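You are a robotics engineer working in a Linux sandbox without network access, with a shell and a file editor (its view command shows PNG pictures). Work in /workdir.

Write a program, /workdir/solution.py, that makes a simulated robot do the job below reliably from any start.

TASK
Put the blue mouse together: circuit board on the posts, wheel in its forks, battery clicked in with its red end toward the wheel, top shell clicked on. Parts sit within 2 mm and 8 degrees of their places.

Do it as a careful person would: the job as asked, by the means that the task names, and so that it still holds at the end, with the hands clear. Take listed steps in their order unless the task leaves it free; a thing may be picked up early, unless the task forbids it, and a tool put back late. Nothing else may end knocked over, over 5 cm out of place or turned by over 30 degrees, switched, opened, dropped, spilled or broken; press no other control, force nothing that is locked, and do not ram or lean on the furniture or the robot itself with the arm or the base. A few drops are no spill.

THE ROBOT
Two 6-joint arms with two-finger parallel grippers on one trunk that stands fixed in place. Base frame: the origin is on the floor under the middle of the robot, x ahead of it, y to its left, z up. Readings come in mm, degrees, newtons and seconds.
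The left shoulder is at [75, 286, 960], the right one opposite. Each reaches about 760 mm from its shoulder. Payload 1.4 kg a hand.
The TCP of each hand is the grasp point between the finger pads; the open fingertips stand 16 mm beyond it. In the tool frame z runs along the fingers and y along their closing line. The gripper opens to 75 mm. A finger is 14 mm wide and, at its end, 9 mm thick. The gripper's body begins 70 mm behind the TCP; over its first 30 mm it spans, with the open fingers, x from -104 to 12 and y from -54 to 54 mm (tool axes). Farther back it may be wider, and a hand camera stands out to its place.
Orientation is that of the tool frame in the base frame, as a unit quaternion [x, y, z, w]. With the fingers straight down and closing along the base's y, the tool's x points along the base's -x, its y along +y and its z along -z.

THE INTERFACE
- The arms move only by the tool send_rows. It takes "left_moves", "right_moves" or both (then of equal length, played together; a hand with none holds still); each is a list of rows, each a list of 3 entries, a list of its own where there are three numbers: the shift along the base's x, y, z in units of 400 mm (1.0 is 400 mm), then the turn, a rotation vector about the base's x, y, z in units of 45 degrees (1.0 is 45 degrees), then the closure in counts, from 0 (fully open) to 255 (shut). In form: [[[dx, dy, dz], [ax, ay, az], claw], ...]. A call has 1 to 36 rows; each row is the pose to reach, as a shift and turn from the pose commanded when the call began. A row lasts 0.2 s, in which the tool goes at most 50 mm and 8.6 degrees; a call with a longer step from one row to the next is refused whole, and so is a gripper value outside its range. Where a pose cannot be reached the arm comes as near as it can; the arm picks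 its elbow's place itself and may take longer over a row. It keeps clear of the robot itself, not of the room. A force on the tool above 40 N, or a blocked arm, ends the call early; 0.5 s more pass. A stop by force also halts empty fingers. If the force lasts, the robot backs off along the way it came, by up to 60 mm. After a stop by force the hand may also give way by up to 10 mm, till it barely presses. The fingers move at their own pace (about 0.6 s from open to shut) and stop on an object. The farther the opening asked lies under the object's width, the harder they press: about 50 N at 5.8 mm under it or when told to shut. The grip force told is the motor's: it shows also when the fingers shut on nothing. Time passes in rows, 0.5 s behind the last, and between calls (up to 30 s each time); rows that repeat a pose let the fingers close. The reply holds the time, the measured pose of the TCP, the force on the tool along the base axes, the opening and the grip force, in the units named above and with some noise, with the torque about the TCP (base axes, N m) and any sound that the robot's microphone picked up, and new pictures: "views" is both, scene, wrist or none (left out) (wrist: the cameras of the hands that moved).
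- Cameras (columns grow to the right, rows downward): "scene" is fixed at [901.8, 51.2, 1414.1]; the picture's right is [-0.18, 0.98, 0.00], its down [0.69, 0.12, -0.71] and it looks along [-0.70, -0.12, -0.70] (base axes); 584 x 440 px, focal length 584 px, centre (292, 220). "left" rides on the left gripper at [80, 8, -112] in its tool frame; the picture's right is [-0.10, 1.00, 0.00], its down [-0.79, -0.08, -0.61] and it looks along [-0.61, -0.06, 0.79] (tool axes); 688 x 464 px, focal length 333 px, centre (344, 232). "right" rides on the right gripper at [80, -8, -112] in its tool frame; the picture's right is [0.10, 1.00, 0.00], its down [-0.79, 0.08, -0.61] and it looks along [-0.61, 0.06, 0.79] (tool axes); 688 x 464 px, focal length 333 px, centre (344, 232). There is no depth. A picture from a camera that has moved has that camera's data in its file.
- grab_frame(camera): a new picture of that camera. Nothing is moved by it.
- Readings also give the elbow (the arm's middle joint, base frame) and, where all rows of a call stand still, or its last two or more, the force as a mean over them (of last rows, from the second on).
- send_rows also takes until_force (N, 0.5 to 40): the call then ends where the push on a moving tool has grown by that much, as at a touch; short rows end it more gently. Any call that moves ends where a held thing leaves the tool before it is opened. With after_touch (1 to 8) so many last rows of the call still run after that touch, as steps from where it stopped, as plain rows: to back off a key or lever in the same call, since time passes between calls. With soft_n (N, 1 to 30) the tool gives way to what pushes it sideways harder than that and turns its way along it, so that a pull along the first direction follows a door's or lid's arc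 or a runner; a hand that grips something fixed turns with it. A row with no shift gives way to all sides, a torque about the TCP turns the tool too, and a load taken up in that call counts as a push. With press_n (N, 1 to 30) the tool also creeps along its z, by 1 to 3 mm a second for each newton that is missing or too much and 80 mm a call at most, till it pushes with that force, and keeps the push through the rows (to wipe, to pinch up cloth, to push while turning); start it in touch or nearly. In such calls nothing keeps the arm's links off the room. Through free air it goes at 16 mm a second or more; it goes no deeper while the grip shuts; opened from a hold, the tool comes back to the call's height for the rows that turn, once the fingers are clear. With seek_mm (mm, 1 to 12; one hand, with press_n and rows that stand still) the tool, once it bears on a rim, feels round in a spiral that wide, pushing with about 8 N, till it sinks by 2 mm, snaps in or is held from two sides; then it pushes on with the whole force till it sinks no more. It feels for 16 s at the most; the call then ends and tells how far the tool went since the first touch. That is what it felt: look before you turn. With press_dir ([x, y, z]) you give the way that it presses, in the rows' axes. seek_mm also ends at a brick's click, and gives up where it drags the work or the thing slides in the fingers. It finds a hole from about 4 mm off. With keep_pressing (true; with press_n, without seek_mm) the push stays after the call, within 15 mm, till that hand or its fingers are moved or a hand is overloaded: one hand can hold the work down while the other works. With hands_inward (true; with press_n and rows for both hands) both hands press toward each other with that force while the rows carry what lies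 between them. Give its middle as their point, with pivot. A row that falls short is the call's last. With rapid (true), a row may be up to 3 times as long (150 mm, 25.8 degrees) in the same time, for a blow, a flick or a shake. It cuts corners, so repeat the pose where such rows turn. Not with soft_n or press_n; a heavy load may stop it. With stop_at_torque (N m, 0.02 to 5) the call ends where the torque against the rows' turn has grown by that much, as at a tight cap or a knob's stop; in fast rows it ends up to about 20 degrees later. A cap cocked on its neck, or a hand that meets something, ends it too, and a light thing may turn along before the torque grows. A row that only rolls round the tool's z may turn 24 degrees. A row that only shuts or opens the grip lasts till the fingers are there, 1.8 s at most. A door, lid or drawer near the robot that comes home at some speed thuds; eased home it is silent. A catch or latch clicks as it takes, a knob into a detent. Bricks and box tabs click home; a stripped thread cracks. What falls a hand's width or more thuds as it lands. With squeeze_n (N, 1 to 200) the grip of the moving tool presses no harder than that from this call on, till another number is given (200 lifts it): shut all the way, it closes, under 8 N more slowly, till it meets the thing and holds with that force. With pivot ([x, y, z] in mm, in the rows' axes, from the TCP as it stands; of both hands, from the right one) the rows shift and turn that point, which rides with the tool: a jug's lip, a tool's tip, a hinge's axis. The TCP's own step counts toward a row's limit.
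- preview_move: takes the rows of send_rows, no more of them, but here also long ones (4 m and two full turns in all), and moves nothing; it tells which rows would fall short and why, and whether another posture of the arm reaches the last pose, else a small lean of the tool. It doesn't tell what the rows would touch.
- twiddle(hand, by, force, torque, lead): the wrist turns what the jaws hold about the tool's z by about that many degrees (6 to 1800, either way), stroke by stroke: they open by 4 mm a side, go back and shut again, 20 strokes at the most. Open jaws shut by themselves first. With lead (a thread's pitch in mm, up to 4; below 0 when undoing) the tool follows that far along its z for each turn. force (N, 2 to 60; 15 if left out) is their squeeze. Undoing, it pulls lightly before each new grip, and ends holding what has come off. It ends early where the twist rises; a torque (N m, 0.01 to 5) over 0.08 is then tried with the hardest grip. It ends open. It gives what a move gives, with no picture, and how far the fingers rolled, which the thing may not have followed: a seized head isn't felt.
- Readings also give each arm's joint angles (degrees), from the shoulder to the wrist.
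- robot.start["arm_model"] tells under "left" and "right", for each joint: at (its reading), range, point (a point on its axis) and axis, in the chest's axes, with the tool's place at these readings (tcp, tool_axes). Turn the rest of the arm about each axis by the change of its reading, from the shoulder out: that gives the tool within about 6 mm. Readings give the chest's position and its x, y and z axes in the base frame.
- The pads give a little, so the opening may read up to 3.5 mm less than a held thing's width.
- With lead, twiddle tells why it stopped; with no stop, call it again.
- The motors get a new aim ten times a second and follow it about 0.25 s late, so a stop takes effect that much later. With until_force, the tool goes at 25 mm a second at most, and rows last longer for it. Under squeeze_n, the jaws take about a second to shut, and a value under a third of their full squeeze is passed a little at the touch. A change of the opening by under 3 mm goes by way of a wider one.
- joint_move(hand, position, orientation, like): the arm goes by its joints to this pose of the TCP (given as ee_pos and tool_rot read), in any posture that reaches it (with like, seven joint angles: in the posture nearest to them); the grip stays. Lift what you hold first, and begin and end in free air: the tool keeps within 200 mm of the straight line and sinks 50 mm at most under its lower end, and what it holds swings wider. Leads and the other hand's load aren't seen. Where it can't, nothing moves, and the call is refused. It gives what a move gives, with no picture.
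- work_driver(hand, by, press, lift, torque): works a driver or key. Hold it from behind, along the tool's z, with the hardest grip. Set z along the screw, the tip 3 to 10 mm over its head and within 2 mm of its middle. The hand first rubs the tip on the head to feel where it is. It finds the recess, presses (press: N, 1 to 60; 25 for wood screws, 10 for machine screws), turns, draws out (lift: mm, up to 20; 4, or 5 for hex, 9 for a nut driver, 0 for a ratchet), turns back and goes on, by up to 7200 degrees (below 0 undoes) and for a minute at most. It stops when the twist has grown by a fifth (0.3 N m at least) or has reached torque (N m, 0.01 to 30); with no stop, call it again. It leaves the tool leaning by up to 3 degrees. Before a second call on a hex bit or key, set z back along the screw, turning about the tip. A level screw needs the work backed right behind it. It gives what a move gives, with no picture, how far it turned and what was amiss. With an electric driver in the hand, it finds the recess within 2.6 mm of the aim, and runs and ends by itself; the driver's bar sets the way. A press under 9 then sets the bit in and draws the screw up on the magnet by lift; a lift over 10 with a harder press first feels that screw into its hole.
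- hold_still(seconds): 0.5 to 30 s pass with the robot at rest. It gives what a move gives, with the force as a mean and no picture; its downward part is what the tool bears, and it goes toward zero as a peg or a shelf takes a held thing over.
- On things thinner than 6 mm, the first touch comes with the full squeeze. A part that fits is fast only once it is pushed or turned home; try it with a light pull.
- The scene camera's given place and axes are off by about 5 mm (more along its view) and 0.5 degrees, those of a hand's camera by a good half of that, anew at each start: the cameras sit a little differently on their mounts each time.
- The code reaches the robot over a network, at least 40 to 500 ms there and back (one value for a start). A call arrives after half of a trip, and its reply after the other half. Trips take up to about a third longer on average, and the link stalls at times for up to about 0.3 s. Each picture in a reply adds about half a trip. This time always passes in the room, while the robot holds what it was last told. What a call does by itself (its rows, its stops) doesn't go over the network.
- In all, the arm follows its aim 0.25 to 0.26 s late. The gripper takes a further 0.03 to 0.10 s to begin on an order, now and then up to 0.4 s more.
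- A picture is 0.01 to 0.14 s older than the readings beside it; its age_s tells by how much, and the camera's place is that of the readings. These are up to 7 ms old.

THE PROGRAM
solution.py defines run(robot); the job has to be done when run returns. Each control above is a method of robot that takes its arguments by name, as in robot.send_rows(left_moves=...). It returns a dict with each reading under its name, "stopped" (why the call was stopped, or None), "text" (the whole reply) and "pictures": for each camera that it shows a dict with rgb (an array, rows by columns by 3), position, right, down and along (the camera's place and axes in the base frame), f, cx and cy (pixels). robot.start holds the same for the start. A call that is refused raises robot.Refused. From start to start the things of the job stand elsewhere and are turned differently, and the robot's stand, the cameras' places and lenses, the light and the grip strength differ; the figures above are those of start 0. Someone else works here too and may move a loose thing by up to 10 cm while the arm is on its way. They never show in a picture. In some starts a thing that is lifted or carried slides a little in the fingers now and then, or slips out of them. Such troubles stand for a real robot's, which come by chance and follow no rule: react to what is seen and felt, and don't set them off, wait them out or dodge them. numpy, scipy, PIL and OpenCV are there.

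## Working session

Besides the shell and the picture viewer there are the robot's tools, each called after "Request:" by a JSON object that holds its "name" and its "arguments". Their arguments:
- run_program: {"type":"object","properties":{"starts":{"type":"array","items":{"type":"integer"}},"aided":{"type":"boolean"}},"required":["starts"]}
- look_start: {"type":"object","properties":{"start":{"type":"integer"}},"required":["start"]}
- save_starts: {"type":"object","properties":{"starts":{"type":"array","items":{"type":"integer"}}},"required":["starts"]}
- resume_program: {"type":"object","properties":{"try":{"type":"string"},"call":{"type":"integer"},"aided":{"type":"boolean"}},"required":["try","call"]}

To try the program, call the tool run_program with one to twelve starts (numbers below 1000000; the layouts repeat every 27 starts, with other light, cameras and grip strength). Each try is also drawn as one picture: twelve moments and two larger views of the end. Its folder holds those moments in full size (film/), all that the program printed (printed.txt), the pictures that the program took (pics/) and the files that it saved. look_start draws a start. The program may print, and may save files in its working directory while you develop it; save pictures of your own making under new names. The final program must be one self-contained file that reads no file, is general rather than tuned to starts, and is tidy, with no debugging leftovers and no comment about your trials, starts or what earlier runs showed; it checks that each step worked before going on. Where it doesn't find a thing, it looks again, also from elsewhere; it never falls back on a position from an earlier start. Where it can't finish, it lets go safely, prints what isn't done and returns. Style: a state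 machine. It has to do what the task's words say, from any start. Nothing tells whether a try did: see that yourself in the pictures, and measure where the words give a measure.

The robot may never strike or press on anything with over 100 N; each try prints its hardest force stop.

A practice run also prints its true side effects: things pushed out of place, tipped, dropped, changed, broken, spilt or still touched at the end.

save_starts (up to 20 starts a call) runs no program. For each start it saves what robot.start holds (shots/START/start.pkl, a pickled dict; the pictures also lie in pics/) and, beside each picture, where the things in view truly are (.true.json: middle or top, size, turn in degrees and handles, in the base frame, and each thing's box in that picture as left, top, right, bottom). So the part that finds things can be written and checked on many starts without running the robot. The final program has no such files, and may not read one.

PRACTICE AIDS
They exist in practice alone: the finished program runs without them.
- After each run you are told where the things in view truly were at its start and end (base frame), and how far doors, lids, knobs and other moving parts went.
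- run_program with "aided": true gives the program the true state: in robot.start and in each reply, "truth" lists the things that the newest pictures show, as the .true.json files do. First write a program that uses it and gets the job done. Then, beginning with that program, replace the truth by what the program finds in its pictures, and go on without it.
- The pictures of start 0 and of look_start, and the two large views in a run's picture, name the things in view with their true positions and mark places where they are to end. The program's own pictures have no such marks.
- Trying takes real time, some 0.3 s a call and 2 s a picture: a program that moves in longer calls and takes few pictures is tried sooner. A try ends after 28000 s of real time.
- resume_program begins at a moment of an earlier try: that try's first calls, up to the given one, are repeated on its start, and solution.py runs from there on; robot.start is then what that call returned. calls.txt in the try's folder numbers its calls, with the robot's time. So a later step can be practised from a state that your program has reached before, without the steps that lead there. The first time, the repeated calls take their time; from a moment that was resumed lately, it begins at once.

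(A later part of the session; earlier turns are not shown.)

Request:
{"name": "run_program", "arguments": {"starts": [1001,2002,3003,4004,5005,6006,7007,8008,9009,10010,11011,12012]}}

```text
start 1001: the program ran to its end; ended at 427 s after 212 calls; force stops 0; side effects: none; picture: runs/036_start1001/film.png
truly, at the start (base frame, mm): mouse circuit board middle [482.0, 229.0, 775.0], turned 62.0 degrees; orange scroll wheel middle [421.0, 195.0, 777.0], turned -45.0 degrees; mouse battery middle [496.0, 70.0, 771.0], turned -45.0 degrees; blue top shell middle [541.0, 25.0, 778.0], turned -45.0 degrees; yellow screwdriver middle [342.0, 410.0, 766.0], turned 129.0 degrees; mouse bottom shell middle [445.0, 120.0, 772.0], turned -45.0 degrees; shallow service tray middle [449.0, 117.0, 770.0], turned -45.0 degrees; smartphone middle [422.0, 431.0, 764.0], turned -55.0 degrees; 6 mm case screw middle [516.0, 323.0, 767.0], turned -83.0 degrees; 6 mm case screw middle [522.0, 298.0, 767.0], turned 164.0 degrees; screw tub middle [534.0, 297.0, 787.0], turned -45.0 degrees; 8 mm case screw middle [537.0, 292.0, 773.0], turned 155.0 degrees; 8 mm case screw middle [558.0, 308.0, 772.0], turned 160.0 degrees; green screwdriver middle [333.0, 563.0, 771.0], turned 43.0 degrees; bench drawer middle [428.0, 195.0, 661.0], slid to 0.0 (shut 0.0, open 300.0); eraser middle [424.0, 521.0, 764.0], turned -43.0 degrees
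truly, at the end (base frame, mm): orange scroll wheel middle [472.0, 149.0, 785.0], turned -45.0 degrees; blue top shell middle [448.0, 126.0, 786.0], turned -45.0 degrees; yellow screwdriver middle [342.0, 410.0, 766.0], turned 129.0 degrees; green screwdriver middle [333.0, 563.0, 771.0], turned 43.0 degrees; smartphone middle [422.0, 431.0, 764.0], turned -55.0 degrees; eraser middle [424.0, 521.0, 764.0], turned -43.0 degrees; screw tub middle [534.0, 297.0, 787.0], turned -45.0 degrees; wired mouse middle [497.0, 523.0, 779.0], turned -57.0 degrees; monitor plug middle [313.0, 641.0, 767.0], turned 34.0 degrees; memory stick middle [574.0, 451.0, 823.0], turned -130.0 degrees; keypad phone middle [447.0, 584.0, 766.0], turned -58.0 degrees; mouse bottom shell middle [448.0, 126.0, 772.0], turned -45.0 degrees; shallow service tray middle [448.0, 117.0, 770.0], turned -45.0 degrees; memory stick middle [589.0, 467.0, 817.0], turned -124.0 degrees; memory stick middle [604.0, 423.0, 827.0], turned 52.0 degrees; memory stick middle [595.0, 475.0, 814.0], turned -124.0 degrees
truly, parts that move: bench drawer slides from 0 (shut) to 300 (open) mm: 0 at the start, 0 to 0 on the way, 0 at the end
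Setback with the circuit board: it is not seen where it lay.
The mouse is put together.

start 2002: the program ran to its end; ended at 280 s after 184 calls; force stops 0; side effects: none; picture: runs/036_start2002/film.png
truly, at the start (base frame, mm): mouse circuit board middle [256.0, 174.0, 775.0], turned 24.0 degrees; orange scroll wheel middle [421.0, 195.0, 777.0], turned -45.0 degrees; mouse battery middle [496.0, 70.0, 771.0], turned -45.0 degrees; blue top shell middle [534.0, 11.0, 778.0], turned 123.0 degrees; mouse bottom shell middle [445.0, 120.0, 772.0], turned -45.0 degrees; shallow service tray middle [449.0, 117.0, 770.0], turned -45.0 degrees; yellow screwdriver middle [342.0, 410.0, 766.0], turned 129.0 degrees; 8 mm case screw middle [488.0, 299.0, 769.0], turned -135.0 degrees; 8 mm case screw middle [515.0, 275.0, 768.0], turned 166.0 degrees; 8 mm case screw middle [517.0, 286.0, 772.0], turned 153.0 degrees; 8 mm case screw middle [526.0, 282.0, 773.0], turned -108.0 degrees; 6 mm case screw middle [509.0, 306.0, 767.0], turned 2.0 degrees; 6 mm case screw middle [522.0, 298.0, 767.0], turned 164.0 degrees; screw tub middle [534.0, 297.0, 787.0], turned -45.0 degrees; 6 mm case screw middle [516.0, 323.0, 767.0], turned -83.0 degrees; 8 mm case screw middle [537.0, 292.0, 773.0], turned 155.0 degrees
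truly, at the end (base frame, mm): orange scroll wheel middle [461.0, 145.0, 785.0], turned -46.0 degrees; blue top shell middle [437.0, 122.0, 786.0], turned -45.0 degrees; yellow screwdriver middle [342.0, 410.0, 766.0], turned 129.0 degrees; green screwdriver middle [333.0, 563.0, 771.0], turned 43.0 degrees; smartphone middle [422.0, 431.0, 764.0], turned -55.0 degrees; eraser middle [424.0, 521.0, 764.0], turned -43.0 degrees; 8 mm case screw middle [488.0, 299.0, 769.0], turned -135.0 degrees; 6 mm case screw middle [509.0, 306.0, 767.0], turned 2.0 degrees; 6 mm case screw middle [516.0, 323.0, 767.0], turned -83.0 degrees; 8 mm case screw middle [517.0, 286.0, 772.0], turned 153.0 degrees; 6 mm case screw middle [523.0, 350.0, 767.0], turned 36.0 degrees; 8 mm case screw middle [515.0, 275.0, 768.0], turned 166.0 degrees; 8 mm case screw middle [526.0, 282.0, 773.0], turned -108.0 degrees; screw tub middle [534.0, 297.0, 787.0], turned -45.0 degrees; keyboard receiver middle [251.0, 654.0, 789.0], turned 138.0 degrees; wired mouse middle [497.0, 523.0, 779.0], turned -57.0 degrees
truly, parts that move: bench drawer slides from 0 (shut) to 300 (open) mm: 0 at the start, 0 to 0 on the way, 0 at the end
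The mouse is put together.

start 3003: the program ran to its end; ended at 452 s after 232 calls; force stops 0; side effects: none; picture: runs/036_start3003/film.png
truly, at the start (base frame, mm): mouse circuit board middle [294.0, -12.0, 775.0], turned 117.0 degrees; orange scroll wheel middle [421.0, 53.0, 777.0], turned -45.0 degrees; mouse battery middle [496.0, -72.0, 771.0], turned -45.0 degrees; blue top shell middle [541.0, -116.0, 778.0], turned -45.0 degrees; mouse bottom shell middle [445.0, -21.0, 772.0], turned -45.0 degrees; shallow service tray middle [449.0, -25.0, 770.0], turned -45.0 degrees; yellow screwdriver middle [342.0, 269.0, 766.0], turned 129.0 degrees; 8 mm case screw middle [513.0, 118.0, 767.0], turned 60.0 degrees; 8 mm case screw middle [526.0, 140.0, 773.0], turned -108.0 degrees; smartphone middle [422.0, 289.0, 764.0], turned -55.0 degrees; screw tub middle [535.0, 156.0, 787.0], turned -45.0 degrees; 8 mm case screw middle [537.0, 150.0, 773.0], turned 155.0 degrees; 8 mm case screw middle [537.0, 165.0, 769.0], turned -70.0 degrees; bench drawer middle [428.0, 53.0, 661.0], slid to 0.0 (shut 0.0, open 300.0); green screwdriver middle [333.0, 422.0, 771.0], turned 43.0 degrees; 8 mm case screw middle [558.0, 167.0, 772.0], turned 160.0 degrees
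truly, at the end (base frame, mm): mouse circuit board middle [466.0, -1.0, 779.0], turned -45.0 degrees; orange scroll wheel middle [470.0, 3.0, 785.0], turned -44.0 degrees; mouse battery middle [431.0, -36.0, 775.0], turned -46.0 degrees; blue top shell middle [446.0, -20.0, 786.0], turned -45.0 degrees; green screwdriver middle [333.0, 422.0, 771.0], turned 43.0 degrees; yellow screwdriver middle [342.0, 269.0, 766.0], turned 129.0 degrees; eraser middle [424.0, 379.0, 764.0], turned -43.0 degrees; smartphone middle [422.0, 289.0, 764.0], turned -55.0 degrees; keypad phone middle [447.0, 443.0, 766.0], turned -58.0 degrees; wired mouse middle [497.0, 381.0, 779.0], turned -57.0 degrees; memory stick middle [574.0, 309.0, 823.0], turned -130.0 degrees; memory stick middle [589.0, 325.0, 817.0], turned -124.0 degrees; memory stick middle [586.0, 311.0, 820.0], turned 51.0 degrees; memory stick middle [595.0, 334.0, 814.0], turned -124.0 degrees; memory stick middle [603.0, 342.0, 812.0], turned -124.0 degrees; memory stick middle [604.0, 282.0, 827.0], turned 52.0 degrees
truly, parts that move: bench drawer slides from 0 (shut) to 300 (open) mm: 0 at the start, 0 to 0 on the way, 0 at the end
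Setback with the circuit board: it has stopped 5 mm above its seat.
Setback with the top shell: there was no room for a finger beside it.
The mouse is put together.

start 4004: the program ran to its end; ended at 296 s after 195 calls; force stops 0; side effects: none; picture: runs/036_start4004/film.png
truly, at the start (base frame, mm): mouse circuit board middle [362.0, -86.0, 769.0], turned -36.0 degrees; orange scroll wheel middle [386.0, 89.0, 777.0], turned -45.0 degrees; mouse battery middle [461.0, -36.0, 771.0], turned -45.0 degrees; blue top shell middle [506.0, -81.0, 778.0], turned -45.0 degrees; mouse bottom shell middle [410.0, 14.0, 772.0], turned -45.0 degrees; shallow service tray middle [414.0, 11.0, 770.0], turned -45.0 degrees; yellow screwdriver middle [307.0, 304.0, 766.0], turned 129.0 degrees; 8 mm case screw middle [453.0, 193.0, 769.0], turned -135.0 degrees; 6 mm case screw middle [464.0, 171.0, 767.0], turned -145.0 degrees; 8 mm case screw middle [477.0, 153.0, 767.0], turned 60.0 degrees; 6 mm case screw middle [468.0, 187.0, 767.0], turned -123.0 degrees; 8 mm case screw middle [482.0, 158.0, 767.0], turned -108.0 degrees; 8 mm case screw middle [480.0, 169.0, 768.0], turned 166.0 degrees; 6 mm case screw middle [471.0, 181.0, 767.0], turned 129.0 degrees; 8 mm case screw middle [482.0, 180.0, 772.0], turned 153.0 degrees; 5 mm case screw middle [492.0, 142.0, 767.0], turned 149.0 degrees
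truly, at the end (base frame, mm): mouse circuit board middle [430.0, 32.0, 779.0], turned -46.0 degrees; orange scroll wheel middle [434.0, 36.0, 785.0], turned -45.0 degrees; mouse battery middle [395.0, -3.0, 775.0], turned -45.0 degrees; blue top shell middle [411.0, 13.0, 786.0], turned -45.0 degrees; green screwdriver middle [297.0, 457.0, 771.0], turned 43.0 degrees; yellow screwdriver middle [307.0, 304.0, 766.0], turned 129.0 degrees; smartphone middle [387.0, 325.0, 764.0], turned -55.0 degrees; eraser middle [389.0, 415.0, 764.0], turned -43.0 degrees; wired mouse middle [462.0, 417.0, 779.0], turned -57.0 degrees; 6 mm case screw middle [466.0, 212.0, 767.0], turned 51.0 degrees; 8 mm case screw middle [453.0, 193.0, 769.0], turned -135.0 degrees; 6 mm case screw middle [488.0, 244.0, 767.0], turned 36.0 degrees; 6 mm case screw middle [481.0, 217.0, 767.0], turned -83.0 degrees; 6 mm case screw middle [468.0, 187.0, 767.0], turned -123.0 degrees; 6 mm case screw middle [485.0, 204.0, 767.0], turned 91.0 degrees; 6 mm case screw middle [497.0, 222.0, 767.0], turned 125.0 degrees
truly, parts that move: bench drawer slides from 0 (shut) to 300 (open) mm: 0 at the start, 0 to 0 on the way, 0 at the end
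Setback with the top shell: there was no room for a finger beside it.
The mouse is put together.

start 5005: the program ran to its end; ended at 386 s after 267 calls; force stops 0; side effects: none; picture: runs/036_start5005/film.png
truly, at the start (base frame, mm): mouse circuit board middle [360.0, 66.0, 775.0], turned -50.0 degrees; orange scroll wheel middle [421.0, 195.0, 777.0], turned -45.0 degrees; mouse battery middle [496.0, 70.0, 771.0], turned -45.0 degrees; blue top shell middle [541.0, 25.0, 778.0], turned -45.0 degrees; mouse bottom shell middle [445.0, 120.0, 772.0], turned -45.0 degrees; shallow service tray middle [449.0, 117.0, 770.0], turned -45.0 degrees; yellow screwdriver middle [342.0, 410.0, 766.0], turned 129.0 degrees; 8 mm case screw middle [526.0, 282.0, 773.0], turned -108.0 degrees; screw tub middle [534.0, 297.0, 787.0], turned -45.0 degrees; 8 mm case screw middle [537.0, 292.0, 773.0], turned 155.0 degrees; smartphone middle [422.0, 431.0, 764.0], turned -55.0 degrees; bench drawer middle [428.0, 195.0, 661.0], slid to 0.0 (shut 0.0, open 300.0); memory stick middle [574.0, 451.0, 823.0], turned -130.0 degrees; memory stick middle [604.0, 423.0, 827.0], turned 52.0 degrees; memory stick middle [586.0, 453.0, 820.0], turned 51.0 degrees; eraser middle [424.0, 521.0, 764.0], turned -43.0 degrees
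truly, at the end (base frame, mm): mouse circuit board middle [464.0, 138.0, 779.0], turned -45.0 degrees; orange scroll wheel middle [468.0, 142.0, 785.0], turned -44.0 degrees; blue top shell middle [444.0, 119.0, 786.0], turned -45.0 degrees; yellow screwdriver middle [342.0, 410.0, 766.0], turned 129.0 degrees; screw tub middle [534.0, 297.0, 787.0], turned -45.0 degrees; mouse bottom shell middle [444.0, 119.0, 772.0], turned -45.0 degrees; shallow service tray middle [449.0, 117.0, 770.0], turned -45.0 degrees; bench drawer middle [428.0, 195.0, 661.0], slid to 0.0 (shut 0.0, open 300.0)
truly, parts that move: bench drawer slides from 0 (shut) to 300 (open) mm: 0 at the start, 0 to 0 on the way, 0 at the end
Setback with the circuit board: it has stopped 5 mm above its seat.
Setback with the circuit board: it has stopped 4 mm above its seat.
Setback with the circuit board: it has stopped 5 mm above its seat.
Setback with the circuit board: it has stopped 5 mm above its seat.
The mouse is put together.

start 6006: the program ran to its end; ended at 270 s after 177 calls; force stops 0; side effects: none; picture: runs/036_start6006/film.png
truly, at the start (base frame, mm): mouse circuit board middle [420.0, -148.0, 769.0], turned -89.0 degrees; orange scroll wheel middle [421.0, 53.0, 777.0], turned -45.0 degrees; mouse battery middle [496.0, -72.0, 771.0], turned -45.0 degrees; blue top shell middle [541.0, -117.0, 778.0], turned -45.0 degrees; yellow screwdriver middle [342.0, 269.0, 766.0], turned 129.0 degrees; 8 mm case screw middle [488.0, 157.0, 769.0], turned -135.0 degrees; 6 mm case screw middle [489.0, 177.0, 767.0], turned 114.0 degrees; 6 mm case screw middle [500.0, 136.0, 767.0], turned -145.0 degrees; 6 mm case screw middle [503.0, 152.0,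 767.0], turned -123.0 degrees; mouse bottom shell middle [445.0, -21.0, 772.0], turned -45.0 degrees; 6 mm case screw middle [501.0, 177.0, 767.0], turned 51.0 degrees; 8 mm case screw middle [517.0, 144.0, 772.0], turned 153.0 degrees; 8 mm case screw middle [515.0, 133.0, 768.0], turned 166.0 degrees; 6 mm case screw middle [509.0, 164.0, 767.0], turned 2.0 degrees; 8 mm case screw middle [513.0, 118.0, 767.0], turned 60.0 degrees; 8 mm case screw middle [517.0, 123.0, 767.0], turned -108.0 degrees
truly, at the end (base frame, mm): mouse circuit board middle [465.0, 0.0, 779.0], turned -45.0 degrees; orange scroll wheel middle [468.0, 5.0, 785.0], turned -45.0 degrees; mouse battery middle [429.0, -35.0, 775.0], turned -45.0 degrees; blue top shell middle [445.0, -20.0, 786.0], turned -44.0 degrees; green screwdriver middle [333.0, 421.0, 771.0], turned 43.0 degrees; yellow screwdriver middle [342.0, 269.0, 766.0], turned 129.0 degrees; eraser middle [424.0, 379.0, 764.0], turned -43.0 degrees; smartphone middle [422.0, 289.0, 764.0], turned -55.0 degrees; wired mouse middle [497.0, 381.0, 779.0], turned -57.0 degrees; memory stick middle [574.0, 309.0, 823.0], turned -130.0 degrees; 6 mm case screw middle [489.0, 177.0, 767.0], turned 114.0 degrees; memory stick middle [589.0, 325.0, 817.0], turned -124.0 degrees; memory stick middle [586.0, 311.0, 820.0], turned 51.0 degrees; memory stick middle [595.0, 333.0, 814.0], turned -124.0 degrees; 6 mm case screw middle [501.0, 177.0, 767.0], turned 51.0 degrees; 8 mm case screw middle [488.0, 157.0, 769.0], turned -135.0 degrees
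truly, parts that move: bench drawer slides from 0 (shut) to 300 (open) mm: 0 at the start, 0 to 0 on the way, 0 at the end
The mouse is put together.

start 7007: the program ran to its end; ended at 285 s after 180 calls; force stops 0; side effects: none; picture: runs/036_start7007/film.png
truly, at the start (base frame, mm): mouse circuit board middle [345.0, 80.0, 776.0], turned 98.0 degrees; orange scroll wheel middle [456.0, 18.0, 777.0], turned -45.0 degrees; mouse battery middle [531.0, -107.0, 771.0], turned -45.0 degrees; blue top shell middle [576.0, -152.0, 778.0], turned -45.0 degrees; yellow screwdriver middle [377.0, 234.0, 766.0], turned 129.0 degrees; smartphone middle [457.0, 254.0, 764.0], turned -55.0 degrees; green screwdriver middle [368.0, 386.0, 771.0], turned 43.0 degrees; 8 mm case screw middle [523.0, 122.0, 769.0], turned -135.0 degrees; 6 mm case screw middle [535.0, 100.0, 767.0], turned -145.0 degrees; 6 mm case screw middle [545.0, 129.0, 767.0], turned 2.0 degrees; 6 mm case screw middle [552.0, 146.0, 767.0], turned -83.0 degrees; mouse bottom shell middle [481.0, -57.0, 772.0], turned -45.0 degrees; 8 mm case screw middle [551.0, 98.0, 768.0], turned 166.0 degrees; 8 mm case screw middle [548.0, 82.0, 767.0], turned 60.0 degrees; 8 mm case screw middle [562.0, 105.0, 773.0], turned -108.0 degrees; shallow service tray middle [484.0, -60.0, 770.0], turned -45.0 degrees
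truly, at the end (base frame, mm): mouse circuit board middle [502.0, -37.0, 779.0], turned -44.0 degrees; orange scroll wheel middle [506.0, -33.0, 785.0], turned -44.0 degrees; mouse battery middle [467.0, -72.0, 774.0], turned -45.0 degrees; blue top shell middle [483.0, -56.0, 786.0], turned -45.0 degrees; green screwdriver middle [368.0, 386.0, 771.0], turned 43.0 degrees; keyboard receiver middle [286.0, 477.0, 789.0], turned 138.0 degrees; monitor plug middle [349.0, 465.0, 767.0], turned 34.0 degrees; processor cooler middle [224.0, 589.0, 802.0], turned -42.0 degrees; eraser middle [460.0, 344.0, 764.0], turned -43.0 degrees; yellow screwdriver middle [377.0, 234.0, 766.0], turned 129.0 degrees; smartphone middle [457.0, 254.0, 764.0], turned -55.0 degrees; keypad phone middle [482.0, 407.0, 766.0], turned -58.0 degrees; fitted mainboard middle [244.0, 623.0, 788.0], turned -42.0 degrees; wired mouse middle [532.0, 346.0, 779.0], turned -57.0 degrees; memory stick middle [609.0, 274.0, 823.0], turned -130.0 degrees; memory stick middle [624.0, 290.0, 817.0], turned -124.0 degrees
truly, parts that move: bench drawer slides from 0 (shut) to 300 (open) mm: 0 at the start, 0 to 0 on the way, 0 at the end
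The mouse is put together.

start 8008: the program ran to its end; ended at 552 s after 351 calls; force stops 0; side effects: none; picture: runs/036_start8008/film.png
truly, at the start (base frame, mm): mouse circuit board middle [310.0, 29.0, 778.0], turned 27.0 degrees; orange scroll wheel middle [386.0, 89.0, 777.0], turned -45.0 degrees; mouse battery middle [461.0, -36.0, 771.0], turned -45.0 degrees; blue top shell middle [506.0, -81.0, 778.0], turned -45.0 degrees; mouse bottom shell middle [410.0, 14.0, 772.0], turned -45.0 degrees; shallow service tray middle [414.0, 11.0, 770.0], turned -45.0 degrees; 8 mm case screw middle [453.0, 193.0, 769.0], turned -135.0 degrees; 6 mm case screw middle [464.0, 171.0, 767.0], turned -145.0 degrees; 8 mm case screw middle [477.0, 153.0, 767.0], turned 60.0 degrees; 8 mm case screw middle [482.0, 158.0, 767.0], turned -108.0 degrees; yellow screwdriver middle [307.0, 304.0, 766.0], turned 129.0 degrees; 8 mm case screw middle [482.0, 180.0, 772.0], turned 153.0 degrees; 8 mm case screw middle [491.0, 176.0, 773.0], turned -108.0 degrees; 6 mm case screw middle [466.0, 212.0, 767.0], turned 51.0 degrees; 8 mm case screw middle [494.0, 179.0, 772.0], turned -133.0 degrees; screw tub middle [499.0, 191.0, 787.0], turned -45.0 degrees
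truly, at the end (base frame, mm): mouse circuit board middle [421.0, 34.0, 779.0], turned -44.0 degrees; orange scroll wheel middle [426.0, 38.0, 785.0], turned -44.0 degrees; mouse battery middle [387.0, -2.0, 774.0], turned -44.0 degrees; blue top shell middle [402.0, 14.0, 786.0], turned -43.0 degrees; green screwdriver middle [297.0, 457.0, 771.0], turned 43.0 degrees; yellow screwdriver middle [307.0, 304.0, 766.0], turned 129.0 degrees; smartphone middle [387.0, 325.0, 764.0], turned -55.0 degrees; eraser middle [389.0, 415.0, 764.0], turned -43.0 degrees; wired mouse middle [462.0, 417.0, 779.0], turned -57.0 degrees; memory stick middle [538.0, 345.0, 823.0], turned -130.0 degrees; 8 mm case screw middle [453.0, 193.0, 769.0], turned -135.0 degrees; 6 mm case screw middle [466.0, 212.0, 767.0], turned 51.0 degrees; memory stick middle [551.0, 346.0, 820.0], turned 51.0 degrees; memory stick middle [553.0, 361.0, 817.0], turned -124.0 degrees; 6 mm case screw middle [488.0, 244.0, 767.0], turned 36.0 degrees; 6 mm case screw middle [481.0, 217.0, 767.0], turned -83.0 degrees
truly, parts that move: bench drawer slides from 0 (shut) to 300 (open) mm: 0 at the start, 0 to 0 on the way, 0 at the end
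Setback with the circuit board: it has stopped 3 mm above its seat.
Setback with the circuit board: it has stopped 4 mm above its seat.
Setback with the circuit board: it has stopped 4 mm above its seat.
Setback with the circuit board: it has stopped 5 mm above its seat.
Setback with the circuit board: it has stopped 4 mm above its seat.
Setback with the circuit board: it has stopped 5 mm above its seat.
The mouse is put together.

start 9009: the program ran to its end; ended at 140 s after 44 calls; force stops 0; side effects: none; picture: runs/036_start9009/film.png
truly, at the start (base frame, mm): mouse circuit board middle [376.0, 88.0, 780.0], turned -143.0 degrees; orange scroll wheel middle [456.0, 159.0, 777.0], turned -45.0 degrees; mouse battery middle [531.0, 34.0, 771.0], turned -45.0 degrees; blue top shell middle [576.0, -10.0, 778.0], turned -45.0 degrees; mouse bottom shell middle [481.0, 85.0, 772.0], turned -45.0 degrees; shallow service tray middle [484.0, 82.0, 770.0], turned -45.0 degrees; yellow screwdriver middle [377.0, 375.0, 766.0], turned 129.0 degrees; screw tub middle [570.0, 262.0, 787.0], turned -45.0 degrees; bench drawer middle [463.0, 159.0, 661.0], slid to 0.0 (shut 0.0, open 300.0); smartphone middle [457.0, 395.0, 764.0], turned -55.0 degrees; green screwdriver middle [368.0, 528.0, 771.0], turned 43.0 degrees; eraser middle [459.0, 485.0, 764.0], turned -43.0 degrees; memory stick middle [609.0, 415.0, 823.0], turned -130.0 degrees; memory stick middle [639.0, 388.0, 827.0], turned 52.0 degrees; memory stick middle [621.0, 417.0, 820.0], turned 51.0 degrees
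truly, at the end (base frame, mm): mouse circuit board middle [376.0, 88.0, 780.0], turned -143.0 degrees; orange scroll wheel middle [456.0, 159.0, 777.0], turned -45.0 degrees; mouse battery middle [531.0, 34.0, 771.0], turned -45.0 degrees; blue top shell middle [576.0, -10.0, 778.0], turned -45.0 degrees; screw tub middle [570.0, 262.0, 787.0], turned -45.0 degrees; keyboard tray middle [91.0, 515.0, 653.0], slid to 0.0 (shut 0.0, open 240.0); memory stick middle [639.0, 388.0, 827.0], turned 52.0 degrees; mouse bottom shell middle [481.0, 85.0, 772.0], turned -45.0 degrees; shallow service tray middle [484.0, 82.0, 770.0], turned -45.0 degrees; memory stick middle [666.0, 369.0, 823.0], turned -130.0 degrees; bench drawer middle [463.0, 159.0, 661.0], slid to 0.0 (shut 0.0, open 300.0)
truly, parts that move: bench drawer slides from 0 (shut) to 300 (open) mm: 0 at the start, 0 to 0 on the way, 0 at the end; keyboard tray slides from 0 (shut) to 240 (open) mm: 0 at the start, 0 to 0 on the way, 0 at the end
Setback with the circuit board: there is no way to grasp it.
Setback with the circuit board: there is no way to grasp it.
Setback with the circuit board: there is no way to grasp it.
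Setback with the circuit board: there is no way to grasp it.
Setback with the circuit board: there is no way to grasp it.
Setback with the circuit board: there is no way to grasp it.
Setback with the circuit board: there is no way to grasp it.
Setback with the circuit board: there is no way to grasp it.
Setback with the circuit board: there is no way to grasp it.
Setback with the circuit board: there is no way to grasp it.
Setback with the circuit board: there is no way to grasp it.
Setback with the circuit board: there is no way to grasp it.
Setback with the circuit board: there is no way to grasp it.
Setback with the circuit board: there is no way to grasp it.
Setback with the circuit board: there is no way to grasp it.
Setback with the circuit board: there is no way to grasp it.
Setback with the circuit board: there is no way to grasp it.
Not done: circuit board, wheel, battery, top shell.

start 10010: the program ran to its end; ended at 276 s after 168 calls; force stops 0; side effects: none; picture: runs/036_start10010/film.png
truly, at the start (base frame, mm): mouse circuit board middle [342.0, 158.0, 778.0], turned -169.0 degrees; orange scroll wheel middle [386.0, 89.0, 777.0], turned -45.0 degrees; mouse battery middle [461.0, -36.0, 771.0], turned -45.0 degrees; blue top shell middle [506.0, -81.0, 778.0], turned -45.0 degrees; mouse bottom shell middle [410.0, 14.0, 772.0], turned -45.0 degrees; shallow service tray middle [414.0, 11.0, 770.0], turned -45.0 degrees; yellow screwdriver middle [307.0, 304.0, 766.0], turned 129.0 degrees; 6 mm case screw middle [469.0, 197.0, 768.0], turned 48.0 degrees; 8 mm case screw middle [482.0, 179.0, 772.0], turned 153.0 degrees; screw tub middle [499.0, 191.0, 787.0], turned -45.0 degrees; 6 mm case screw middle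 [481.0, 217.0, 767.0], turned -83.0 degrees; smartphone middle [387.0, 325.0, 764.0], turned -55.0 degrees; 6 mm case screw middle [497.0, 222.0, 767.0], turned 125.0 degrees; 6 mm case screw middle [488.0, 244.0, 767.0], turned 36.0 degrees; 6 mm case screw middle [508.0, 206.0, 772.0], turned 114.0 degrees; 8 mm case screw middle [520.0, 196.0, 770.0], turned -50.0 degrees
truly, at the end (base frame, mm): mouse circuit board middle [429.0, 30.0, 779.0], turned -46.0 degrees; orange scroll wheel middle [433.0, 34.0, 785.0], turned -44.0 degrees; mouse battery middle [393.0, -5.0, 775.0], turned -46.0 degrees; blue top shell middle [409.0, 11.0, 786.0], turned -45.0 degrees; green screwdriver middle [298.0, 457.0, 771.0], turned 43.0 degrees; yellow screwdriver middle [307.0, 304.0, 766.0], turned 129.0 degrees; smartphone middle [387.0, 325.0, 764.0], turned -55.0 degrees; eraser middle [389.0, 414.0, 764.0], turned -43.0 degrees; keyboard receiver middle [216.0, 548.0, 789.0], turned 138.0 degrees; monitor plug middle [278.0, 535.0, 767.0], turned 34.0 degrees; keypad phone middle [412.0, 478.0, 766.0], turned -58.0 degrees; wired mouse middle [462.0, 416.0, 779.0], turned -57.0 degrees; memory stick middle [538.0, 344.0, 823.0], turned -130.0 degrees; memory stick middle [551.0, 346.0, 820.0], turned 51.0 degrees; memory stick middle [553.0, 361.0, 817.0], turned -124.0 degrees; memory stick middle [560.0, 369.0, 814.0], turned -124.0 degrees
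truly, parts that move: bench drawer slides from 0 (shut) to 300 (open) mm: 0 at the start, 0 to 0 on the way, 0 at the end
The mouse is put together.

start 11011: the program ran to its end; ended at 292 s after 173 calls; force stops 0; side effects: none; picture: runs/036_start11011/film.png
truly, at the start (base frame, mm): mouse circuit board middle [425.0, 272.0, 773.0], turned 26.0 degrees; orange scroll wheel middle [456.0, 230.0, 777.0], turned -45.0 degrees; mouse battery middle [531.0, 105.0, 771.0], turned -45.0 degrees; blue top shell middle [576.0, 60.0, 778.0], turned -45.0 degrees; yellow screwdriver middle [377.0, 446.0, 766.0], turned 129.0 degrees; mouse bottom shell middle [481.0, 156.0, 772.0], turned -45.0 degrees; shallow service tray middle [484.0, 152.0, 770.0], turned -45.0 degrees; smartphone middle [457.0, 466.0, 764.0], turned -55.0 degrees; 8 mm case screw middle [548.0, 295.0, 767.0], turned 60.0 degrees; 8 mm case screw middle [553.0, 300.0, 767.0], turned -108.0 degrees; 8 mm case screw middle [552.0, 321.0, 772.0], turned 153.0 degrees; 8 mm case screw middle [562.0, 317.0, 773.0], turned -108.0 degrees; green screwdriver middle [368.0, 598.0, 771.0], turned 43.0 degrees; 6 mm case screw middle [551.0, 359.0, 767.0], turned -83.0 degrees; screw tub middle [570.0, 333.0, 787.0], turned -45.0 degrees; 8 mm case screw middle [572.0, 342.0, 769.0], turned -70.0 degrees
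truly, at the end (base frame, mm): orange scroll wheel middle [506.0, 184.0, 785.0], turned -44.0 degrees; blue top shell middle [483.0, 160.0, 786.0], turned -44.0 degrees; yellow screwdriver middle [377.0, 446.0, 766.0], turned 129.0 degrees; green screwdriver middle [368.0, 598.0, 771.0], turned 43.0 degrees; smartphone middle [457.0, 466.0, 764.0], turned -55.0 degrees; eraser middle [459.0, 556.0, 764.0], turned -43.0 degrees; 6 mm case screw middle [551.0, 359.0, 767.0], turned -83.0 degrees; 8 mm case screw middle [552.0, 321.0, 772.0], turned 153.0 degrees; 8 mm case screw middle [553.0, 300.0, 767.0], turned -108.0 degrees; 8 mm case screw middle [548.0, 295.0, 767.0], turned 60.0 degrees; 8 mm case screw middle [562.0, 317.0, 773.0], turned -108.0 degrees; mouse bottom shell middle [483.0, 160.0, 772.0], turned -45.0 degrees; screw tub middle [570.0, 333.0, 787.0], turned -45.0 degrees; shallow service tray middle [484.0, 153.0, 770.0], turned -45.0 degrees; 8 mm case screw middle [572.0, 342.0, 769.0], turned -70.0 degrees; 6 mm case screw middle [576.0, 367.0, 767.0], turned 36.0 degrees
truly, parts that move: bench drawer slides from 0 (shut) to 300 (open) mm: 0 at the start, 0 to 0 on the way, 0 at the end
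The mouse is put together.

start 12012: the program ran to its end; ended at 309 s after 187 calls; force stops 0; side effects: none; picture: runs/036_start12012/film.png
truly, at the start (base frame, mm): mouse circuit board middle [253.0, 133.0, 769.0], turned -29.0 degrees; orange scroll wheel middle [350.0, 53.0, 777.0], turned -45.0 degrees; mouse battery middle [425.0, -72.0, 771.0], turned -45.0 degrees; blue top shell middle [470.0, -117.0, 778.0], turned -45.0 degrees; mouse bottom shell middle [375.0, -21.0, 772.0], turned -45.0 degrees; yellow screwdriver middle [271.0, 269.0, 766.0], turned 129.0 degrees; shallow service tray middle [378.0, -25.0, 770.0], turned -45.0 degrees; 8 mm case screw middle [417.0, 157.0, 769.0], turned -135.0 degrees; 6 mm case screw middle [418.0, 177.0, 767.0], turned 114.0 degrees; 8 mm case screw middle [442.0, 118.0, 767.0], turned 60.0 degrees; 6 mm case screw middle [436.0, 145.0, 767.0], turned 129.0 degrees; 8 mm case screw middle [447.0, 123.0, 767.0], turned -108.0 degrees; 8 mm case screw middle [445.0, 133.0, 768.0], turned 166.0 degrees; 8 mm case screw middle [446.0, 144.0, 772.0], turned 153.0 degrees; 8 mm case screw middle [456.0, 140.0, 773.0], turned -108.0 degrees; 6 mm case screw middle [439.0, 164.0, 767.0], turned 2.0 degrees
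truly, at the end (base frame, mm): mouse circuit board middle [395.0, -2.0, 779.0], turned -45.0 degrees; orange scroll wheel middle [399.0, 2.0, 785.0], turned -44.0 degrees; mouse battery middle [360.0, -38.0, 775.0], turned -45.0 degrees; blue top shell middle [375.0, -22.0, 786.0], turned -45.0 degrees; green screwdriver middle [262.0, 421.0, 771.0], turned 43.0 degrees; yellow screwdriver middle [271.0, 269.0, 766.0], turned 129.0 degrees; smartphone middle [351.0, 289.0, 764.0], turned -55.0 degrees; 6 mm case screw middle [418.0, 177.0, 767.0], turned 114.0 degrees; 8 mm case screw middle [417.0, 157.0, 769.0], turned -135.0 degrees; 6 mm case screw middle [439.0, 164.0, 767.0], turned 2.0 degrees; 6 mm case screw middle [436.0, 145.0, 767.0], turned 129.0 degrees; screw tub middle [464.0, 156.0, 787.0], turned -45.0 degrees; 8 mm case screw middle [446.0, 144.0, 772.0], turned 153.0 degrees; pink box middle [559.0, 315.0, 814.0], turned -40.0 degrees; 8 mm case screw middle [456.0, 140.0, 773.0], turned -108.0 degrees; 8 mm case screw middle [458.0, 143.0, 772.0], turned -133.0 degrees
truly, parts that move: bench drawer slides from 0 (shut) to 300 (open) mm: 0 at the start, 0 to 0 on the way, 0 at the end
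Setback with the circuit board: it is not seen where it lay.
The mouse is put together.
```

```bash
cd /workdir; ls; ls dev; wc -l src/*; cat src/h_plan*
```

```text
dev
pics
runs
shots
solution.py
src
start0
view
b0.txt
b1.txt
base.pkl
battery.pkl
bench.py
bench2.py
bench3.py
bias.py
bias2.py
board.pkl
board2.pkl
build.sh
bviews.pkl
calib.py
ed.py
ex1.py
ex2.py
ex3.py
ex4.py
ex5.py
ex6.py
ex7.py
ex8.py
ex9.py
explib.py
feat.pk
feat.py
feat2.py
finger.pkl
fit_all.py
fit_base.py
fit_finger.py
fits.pk
fric.py
hooks.py
keep
kfit.py
kfit2.py
kin.py
known.py
lib.py
log.sh
mkref.py
mkset.py
p_log.py
p_shade.py
part.sh
plot.py
prof.py
ref004.pkl
ref005.pkl
ref006.pkl
ref007.pkl
replay.py
shapes.py
show.py
sum.sh
t1.py
t10.py
t11.py
t12.py
t13.py
t2.py
t3.py
t4.py
t5.py
t6.py
t7.py
t8.py
t9.py
tools.py
top.pkl
tubfit.py
u1.pk
u1.py
u10.py
u2.py
u3.py
u4.py
u5.py
u6.py
u7.py
u8.py
u9.py
v1.py
v2.py
v3.py
var_B.py
var_C.py
var_D.py
wheel.pkl
wild.txt
   87 src/a_geom.py
  115 src/b_mesh.py
  186 src/c_parts.py
  246 src/d_vision.py
  129 src/e_arm.py
  133 src/f_belief.py
  133 src/g_sight.py
  146 src/h_plan.py
  314 src/i_work.py
  399 src/j_task.py
 1888 total
# ---------------------------------------------------------------- choosing how to hold a part

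FINGERTIP = np.array([-1.6, 0, 16])
DOWN = np.diag([-1.0, 1, -1])
HOVER = 45
BEAM = (pose(), np.array([-50, -432, 0]), np.array([172, 432, 862]))
# A finger takes up the room of these blocks: tool z of the lower face, x of the back, thickness.
FINGER_BLOCKS = ((16, -8.6, 9), (4.5, -38, 12), (-16, -66, 20), (-42, -95, 22))


@functools.cache
def hand_points(opening):
    """Points on the underside of the fingers, the gripper's body and its camera, in the tool's axes."""
    fingers = [(x, side * (opening / 2 + out), z) for z, back, thick in FINGER_BLOCKS for side in (-1, 1)
               for x in np.linspace(back, 5.4, int(-back / 10) + 2) for out in (0, thick)]
    body = itertools.product(np.linspace(-104, 12, 5), np.linspace(-54, 54, 5), [-70])
    camera = [(x, y, z) for x, z in ((55, -92), (80, -103), (105, -120)) for y in (-32, 0, 32)]
    return np.array([*fingers, *body, *camera])


def distances(points, boxes):
    """From each point to the nearest of the boxes, which are given as (frame, low corner, high corner)."""
    least = np.inf
    for frame, low, high in boxes:
        inside = apply(inverse(frame), points)
        outside = np.maximum(low - inside, inside - high)
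        least = np.minimum(least, np.linalg.norm(np.maximum(outside, 0), axis=-1) + np.minimum(outside.max(-1), 0))
    return least


def clearance(points, boxes):
    return distances(points, boxes).min()


def strain(arm, joints):
    """Grows as a posture nears the joints' limits or full stretch."""
    if joints is None:
        return np.inf
    margins = np.minimum(joints - arm.limits[0], arm.limits[1] - joints) / DEG
    elbow = joints[2] / DEG
    if margins.min() < 3 or elbow < 24:
        return np.inf
    return (np.maximum(20 - margins, 0) ** 2).sum() / 100 + (max(52 - elbow, 0) / 12) ** 2


@dataclasses.dataclass
class Grasp:
    """A way to hold a part: facing tells at which of its ends the camera is; the angles are in degrees."""
    part: Part
    hold: Hold
    side: str
    facing: int
    pitch: float
    lean: float

    @property
    def kind(self):
        return self.hold, self.side, self.facing

    @property
    def oddness(self):
        slant = 1 if self.hold.spare else (self.pitch / 18) ** 2 + (self.lean / 5) ** 2
        return slant + self.hold.cost + 0.5 * (self.facing > 0)

    @property
    def opening(self):
        return self.hold.width + self.hold.room

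    def tool(self, held=False):
        """The tool's pose in the part's axes. Once held, a part with flat sides lies square to the pads."""
        lean = (0 if held and self.part.axis != 1 else self.lean) * DEG
        rot = turn(self.hold.across * np.pi / 2 * Z) @ turn(lean * Y) @ np.c_[self.facing * Y, self.facing * X, -Z]
        rot = rot @ turn(self.pitch * DEG * Y)
        rise = 7 * abs(np.sin(self.pitch * DEG)) + (self.hold.width / 2 + 6) * abs(np.sin(lean))
        return pose(self.hold.point + (3.5 * rot[:, 2] if self.hold.spare else rise * Z), rot) @ pose(-FINGERTIP)


class Planner:
    """Weighs the grasps for a part; those of a kind or with a hold that has failed cost more."""

    def __init__(self, belief, part, failed):
        self.belief, self.failed = belief, failed
        self.grasps = sorted((Grasp(part, hold, *choice) for hold in part.holds for choice in
                              itertools.product(belief.arms, (-1, 1), hold.pitches, hold.leans)), key=self.cost)
        self.proper = [grasp for grasp in self.grasps if not grasp.hold.spare]

    def cost(self, grasp):
        return grasp.oddness + 2 * self.failed.count(grasp.kind) + 6 * self.failed.count(grasp.hold)

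    def awkwardness(self, grasp, frame, boxes, held):
        """How awkward it is to have the hand on the part at this pose, and above it; infinite if impossible."""
        belief, hand = self.belief, hand_points(grasp.opening)
        arm, tool = belief.arms[grasp.side], frame @ grasp.tool(held)
        points = apply(tool, hand)
        heights = points[:, 2] - belief["bench"][2, 3]
        gap = min(clearance(points, boxes), heights[hand[:, 2] < 0].min() - 6)
        if gap < 0 or heights.min() < -6 or abs(tool[2, 1]) > 0.55:
            return np.inf
        joints = belief.joints_for(grasp.side, tool)
        cost = strain(arm, joints)
        if np.isfinite(cost):
            cost += strain(arm, belief.joints_for(grasp.side, pose(HOVER * Z) @ tool, joints))
        eye = (tool @ arm.mount)[:3, 3] + 10 * Z
        sightlines = np.linspace(apply(frame, (grasp.part.corners + grasp.part.centre) / 2), eye, 16)[2:]
        hidden = (distances(sightlines, boxes) < 0).any(0).mean()
        return cost / 2 + (max(10 - gap, 0) / 4) ** 2 + 8 * hidden

    def direct(self, source, around_source, seat, around_seat):
        """The cost of the easiest way from one pose to the other, and its grasp."""
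        least, best, at_seat = np.inf, None, {}
        for grasp in itertools.takewhile(lambda grasp: self.cost(grasp) < least, self.proper):
            key = grasp.side, grasp.tool(held=True).tobytes()
            if key not in at_seat:
                at_seat[key] = self.awkwardness(grasp, seat, around_seat, held=True)
            cost = self.cost(grasp) + at_seat[key]
            if cost < least:
                cost += self.awkwardness(grasp, source, around_source, held=False)
            if cost < least:
                least, best = cost, grasp
        return least, best

    def shortlist(self, frame, boxes, held):
        """The easiest grasp of each kind at a pose, with its cost."""
        best = {}
        for grasp in self.proper if held else self.grasps:
            least = best.get(grasp.kind, (np.inf,))[0]
            if self.cost(grasp) < least:
                cost = self.cost(grasp) + self.awkwardness(grasp, frame, boxes, held)
                if cost < least:
                    best[grasp.kind] = cost, grasp
        ranked = sorted(best.values(), key=lambda choice: choice[0])
        return ranked[:4] + [choice for choice in ranked[4:] if choice[1].hold is TREAD]

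    def detour(self, firsts, seconds, spots, boxes, slants=(0,)):
        """The easiest way with a change of grasp at one of these spots: its cost, first grasp and stopover."""
        best = np.inf, None, None
        for spot, yaw, slant in itertools.product(spots, np.arange(0, 360, 20) * DEG, slants):
            frame = pose(spot, turn(yaw * Z) @ turn(slant * Y))
            after = min((cost + self.awkwardness(grasp, frame, boxes, False) for cost, grasp in seconds), default=99)
            for cost, grasp in firsts:
                if cost + after < best[0]:
                    total = cost + after + self.awkwardness(grasp, frame, boxes, True)
                    best = min(best, (total, grasp, frame), key=lambda way: way[0])
        return best
```

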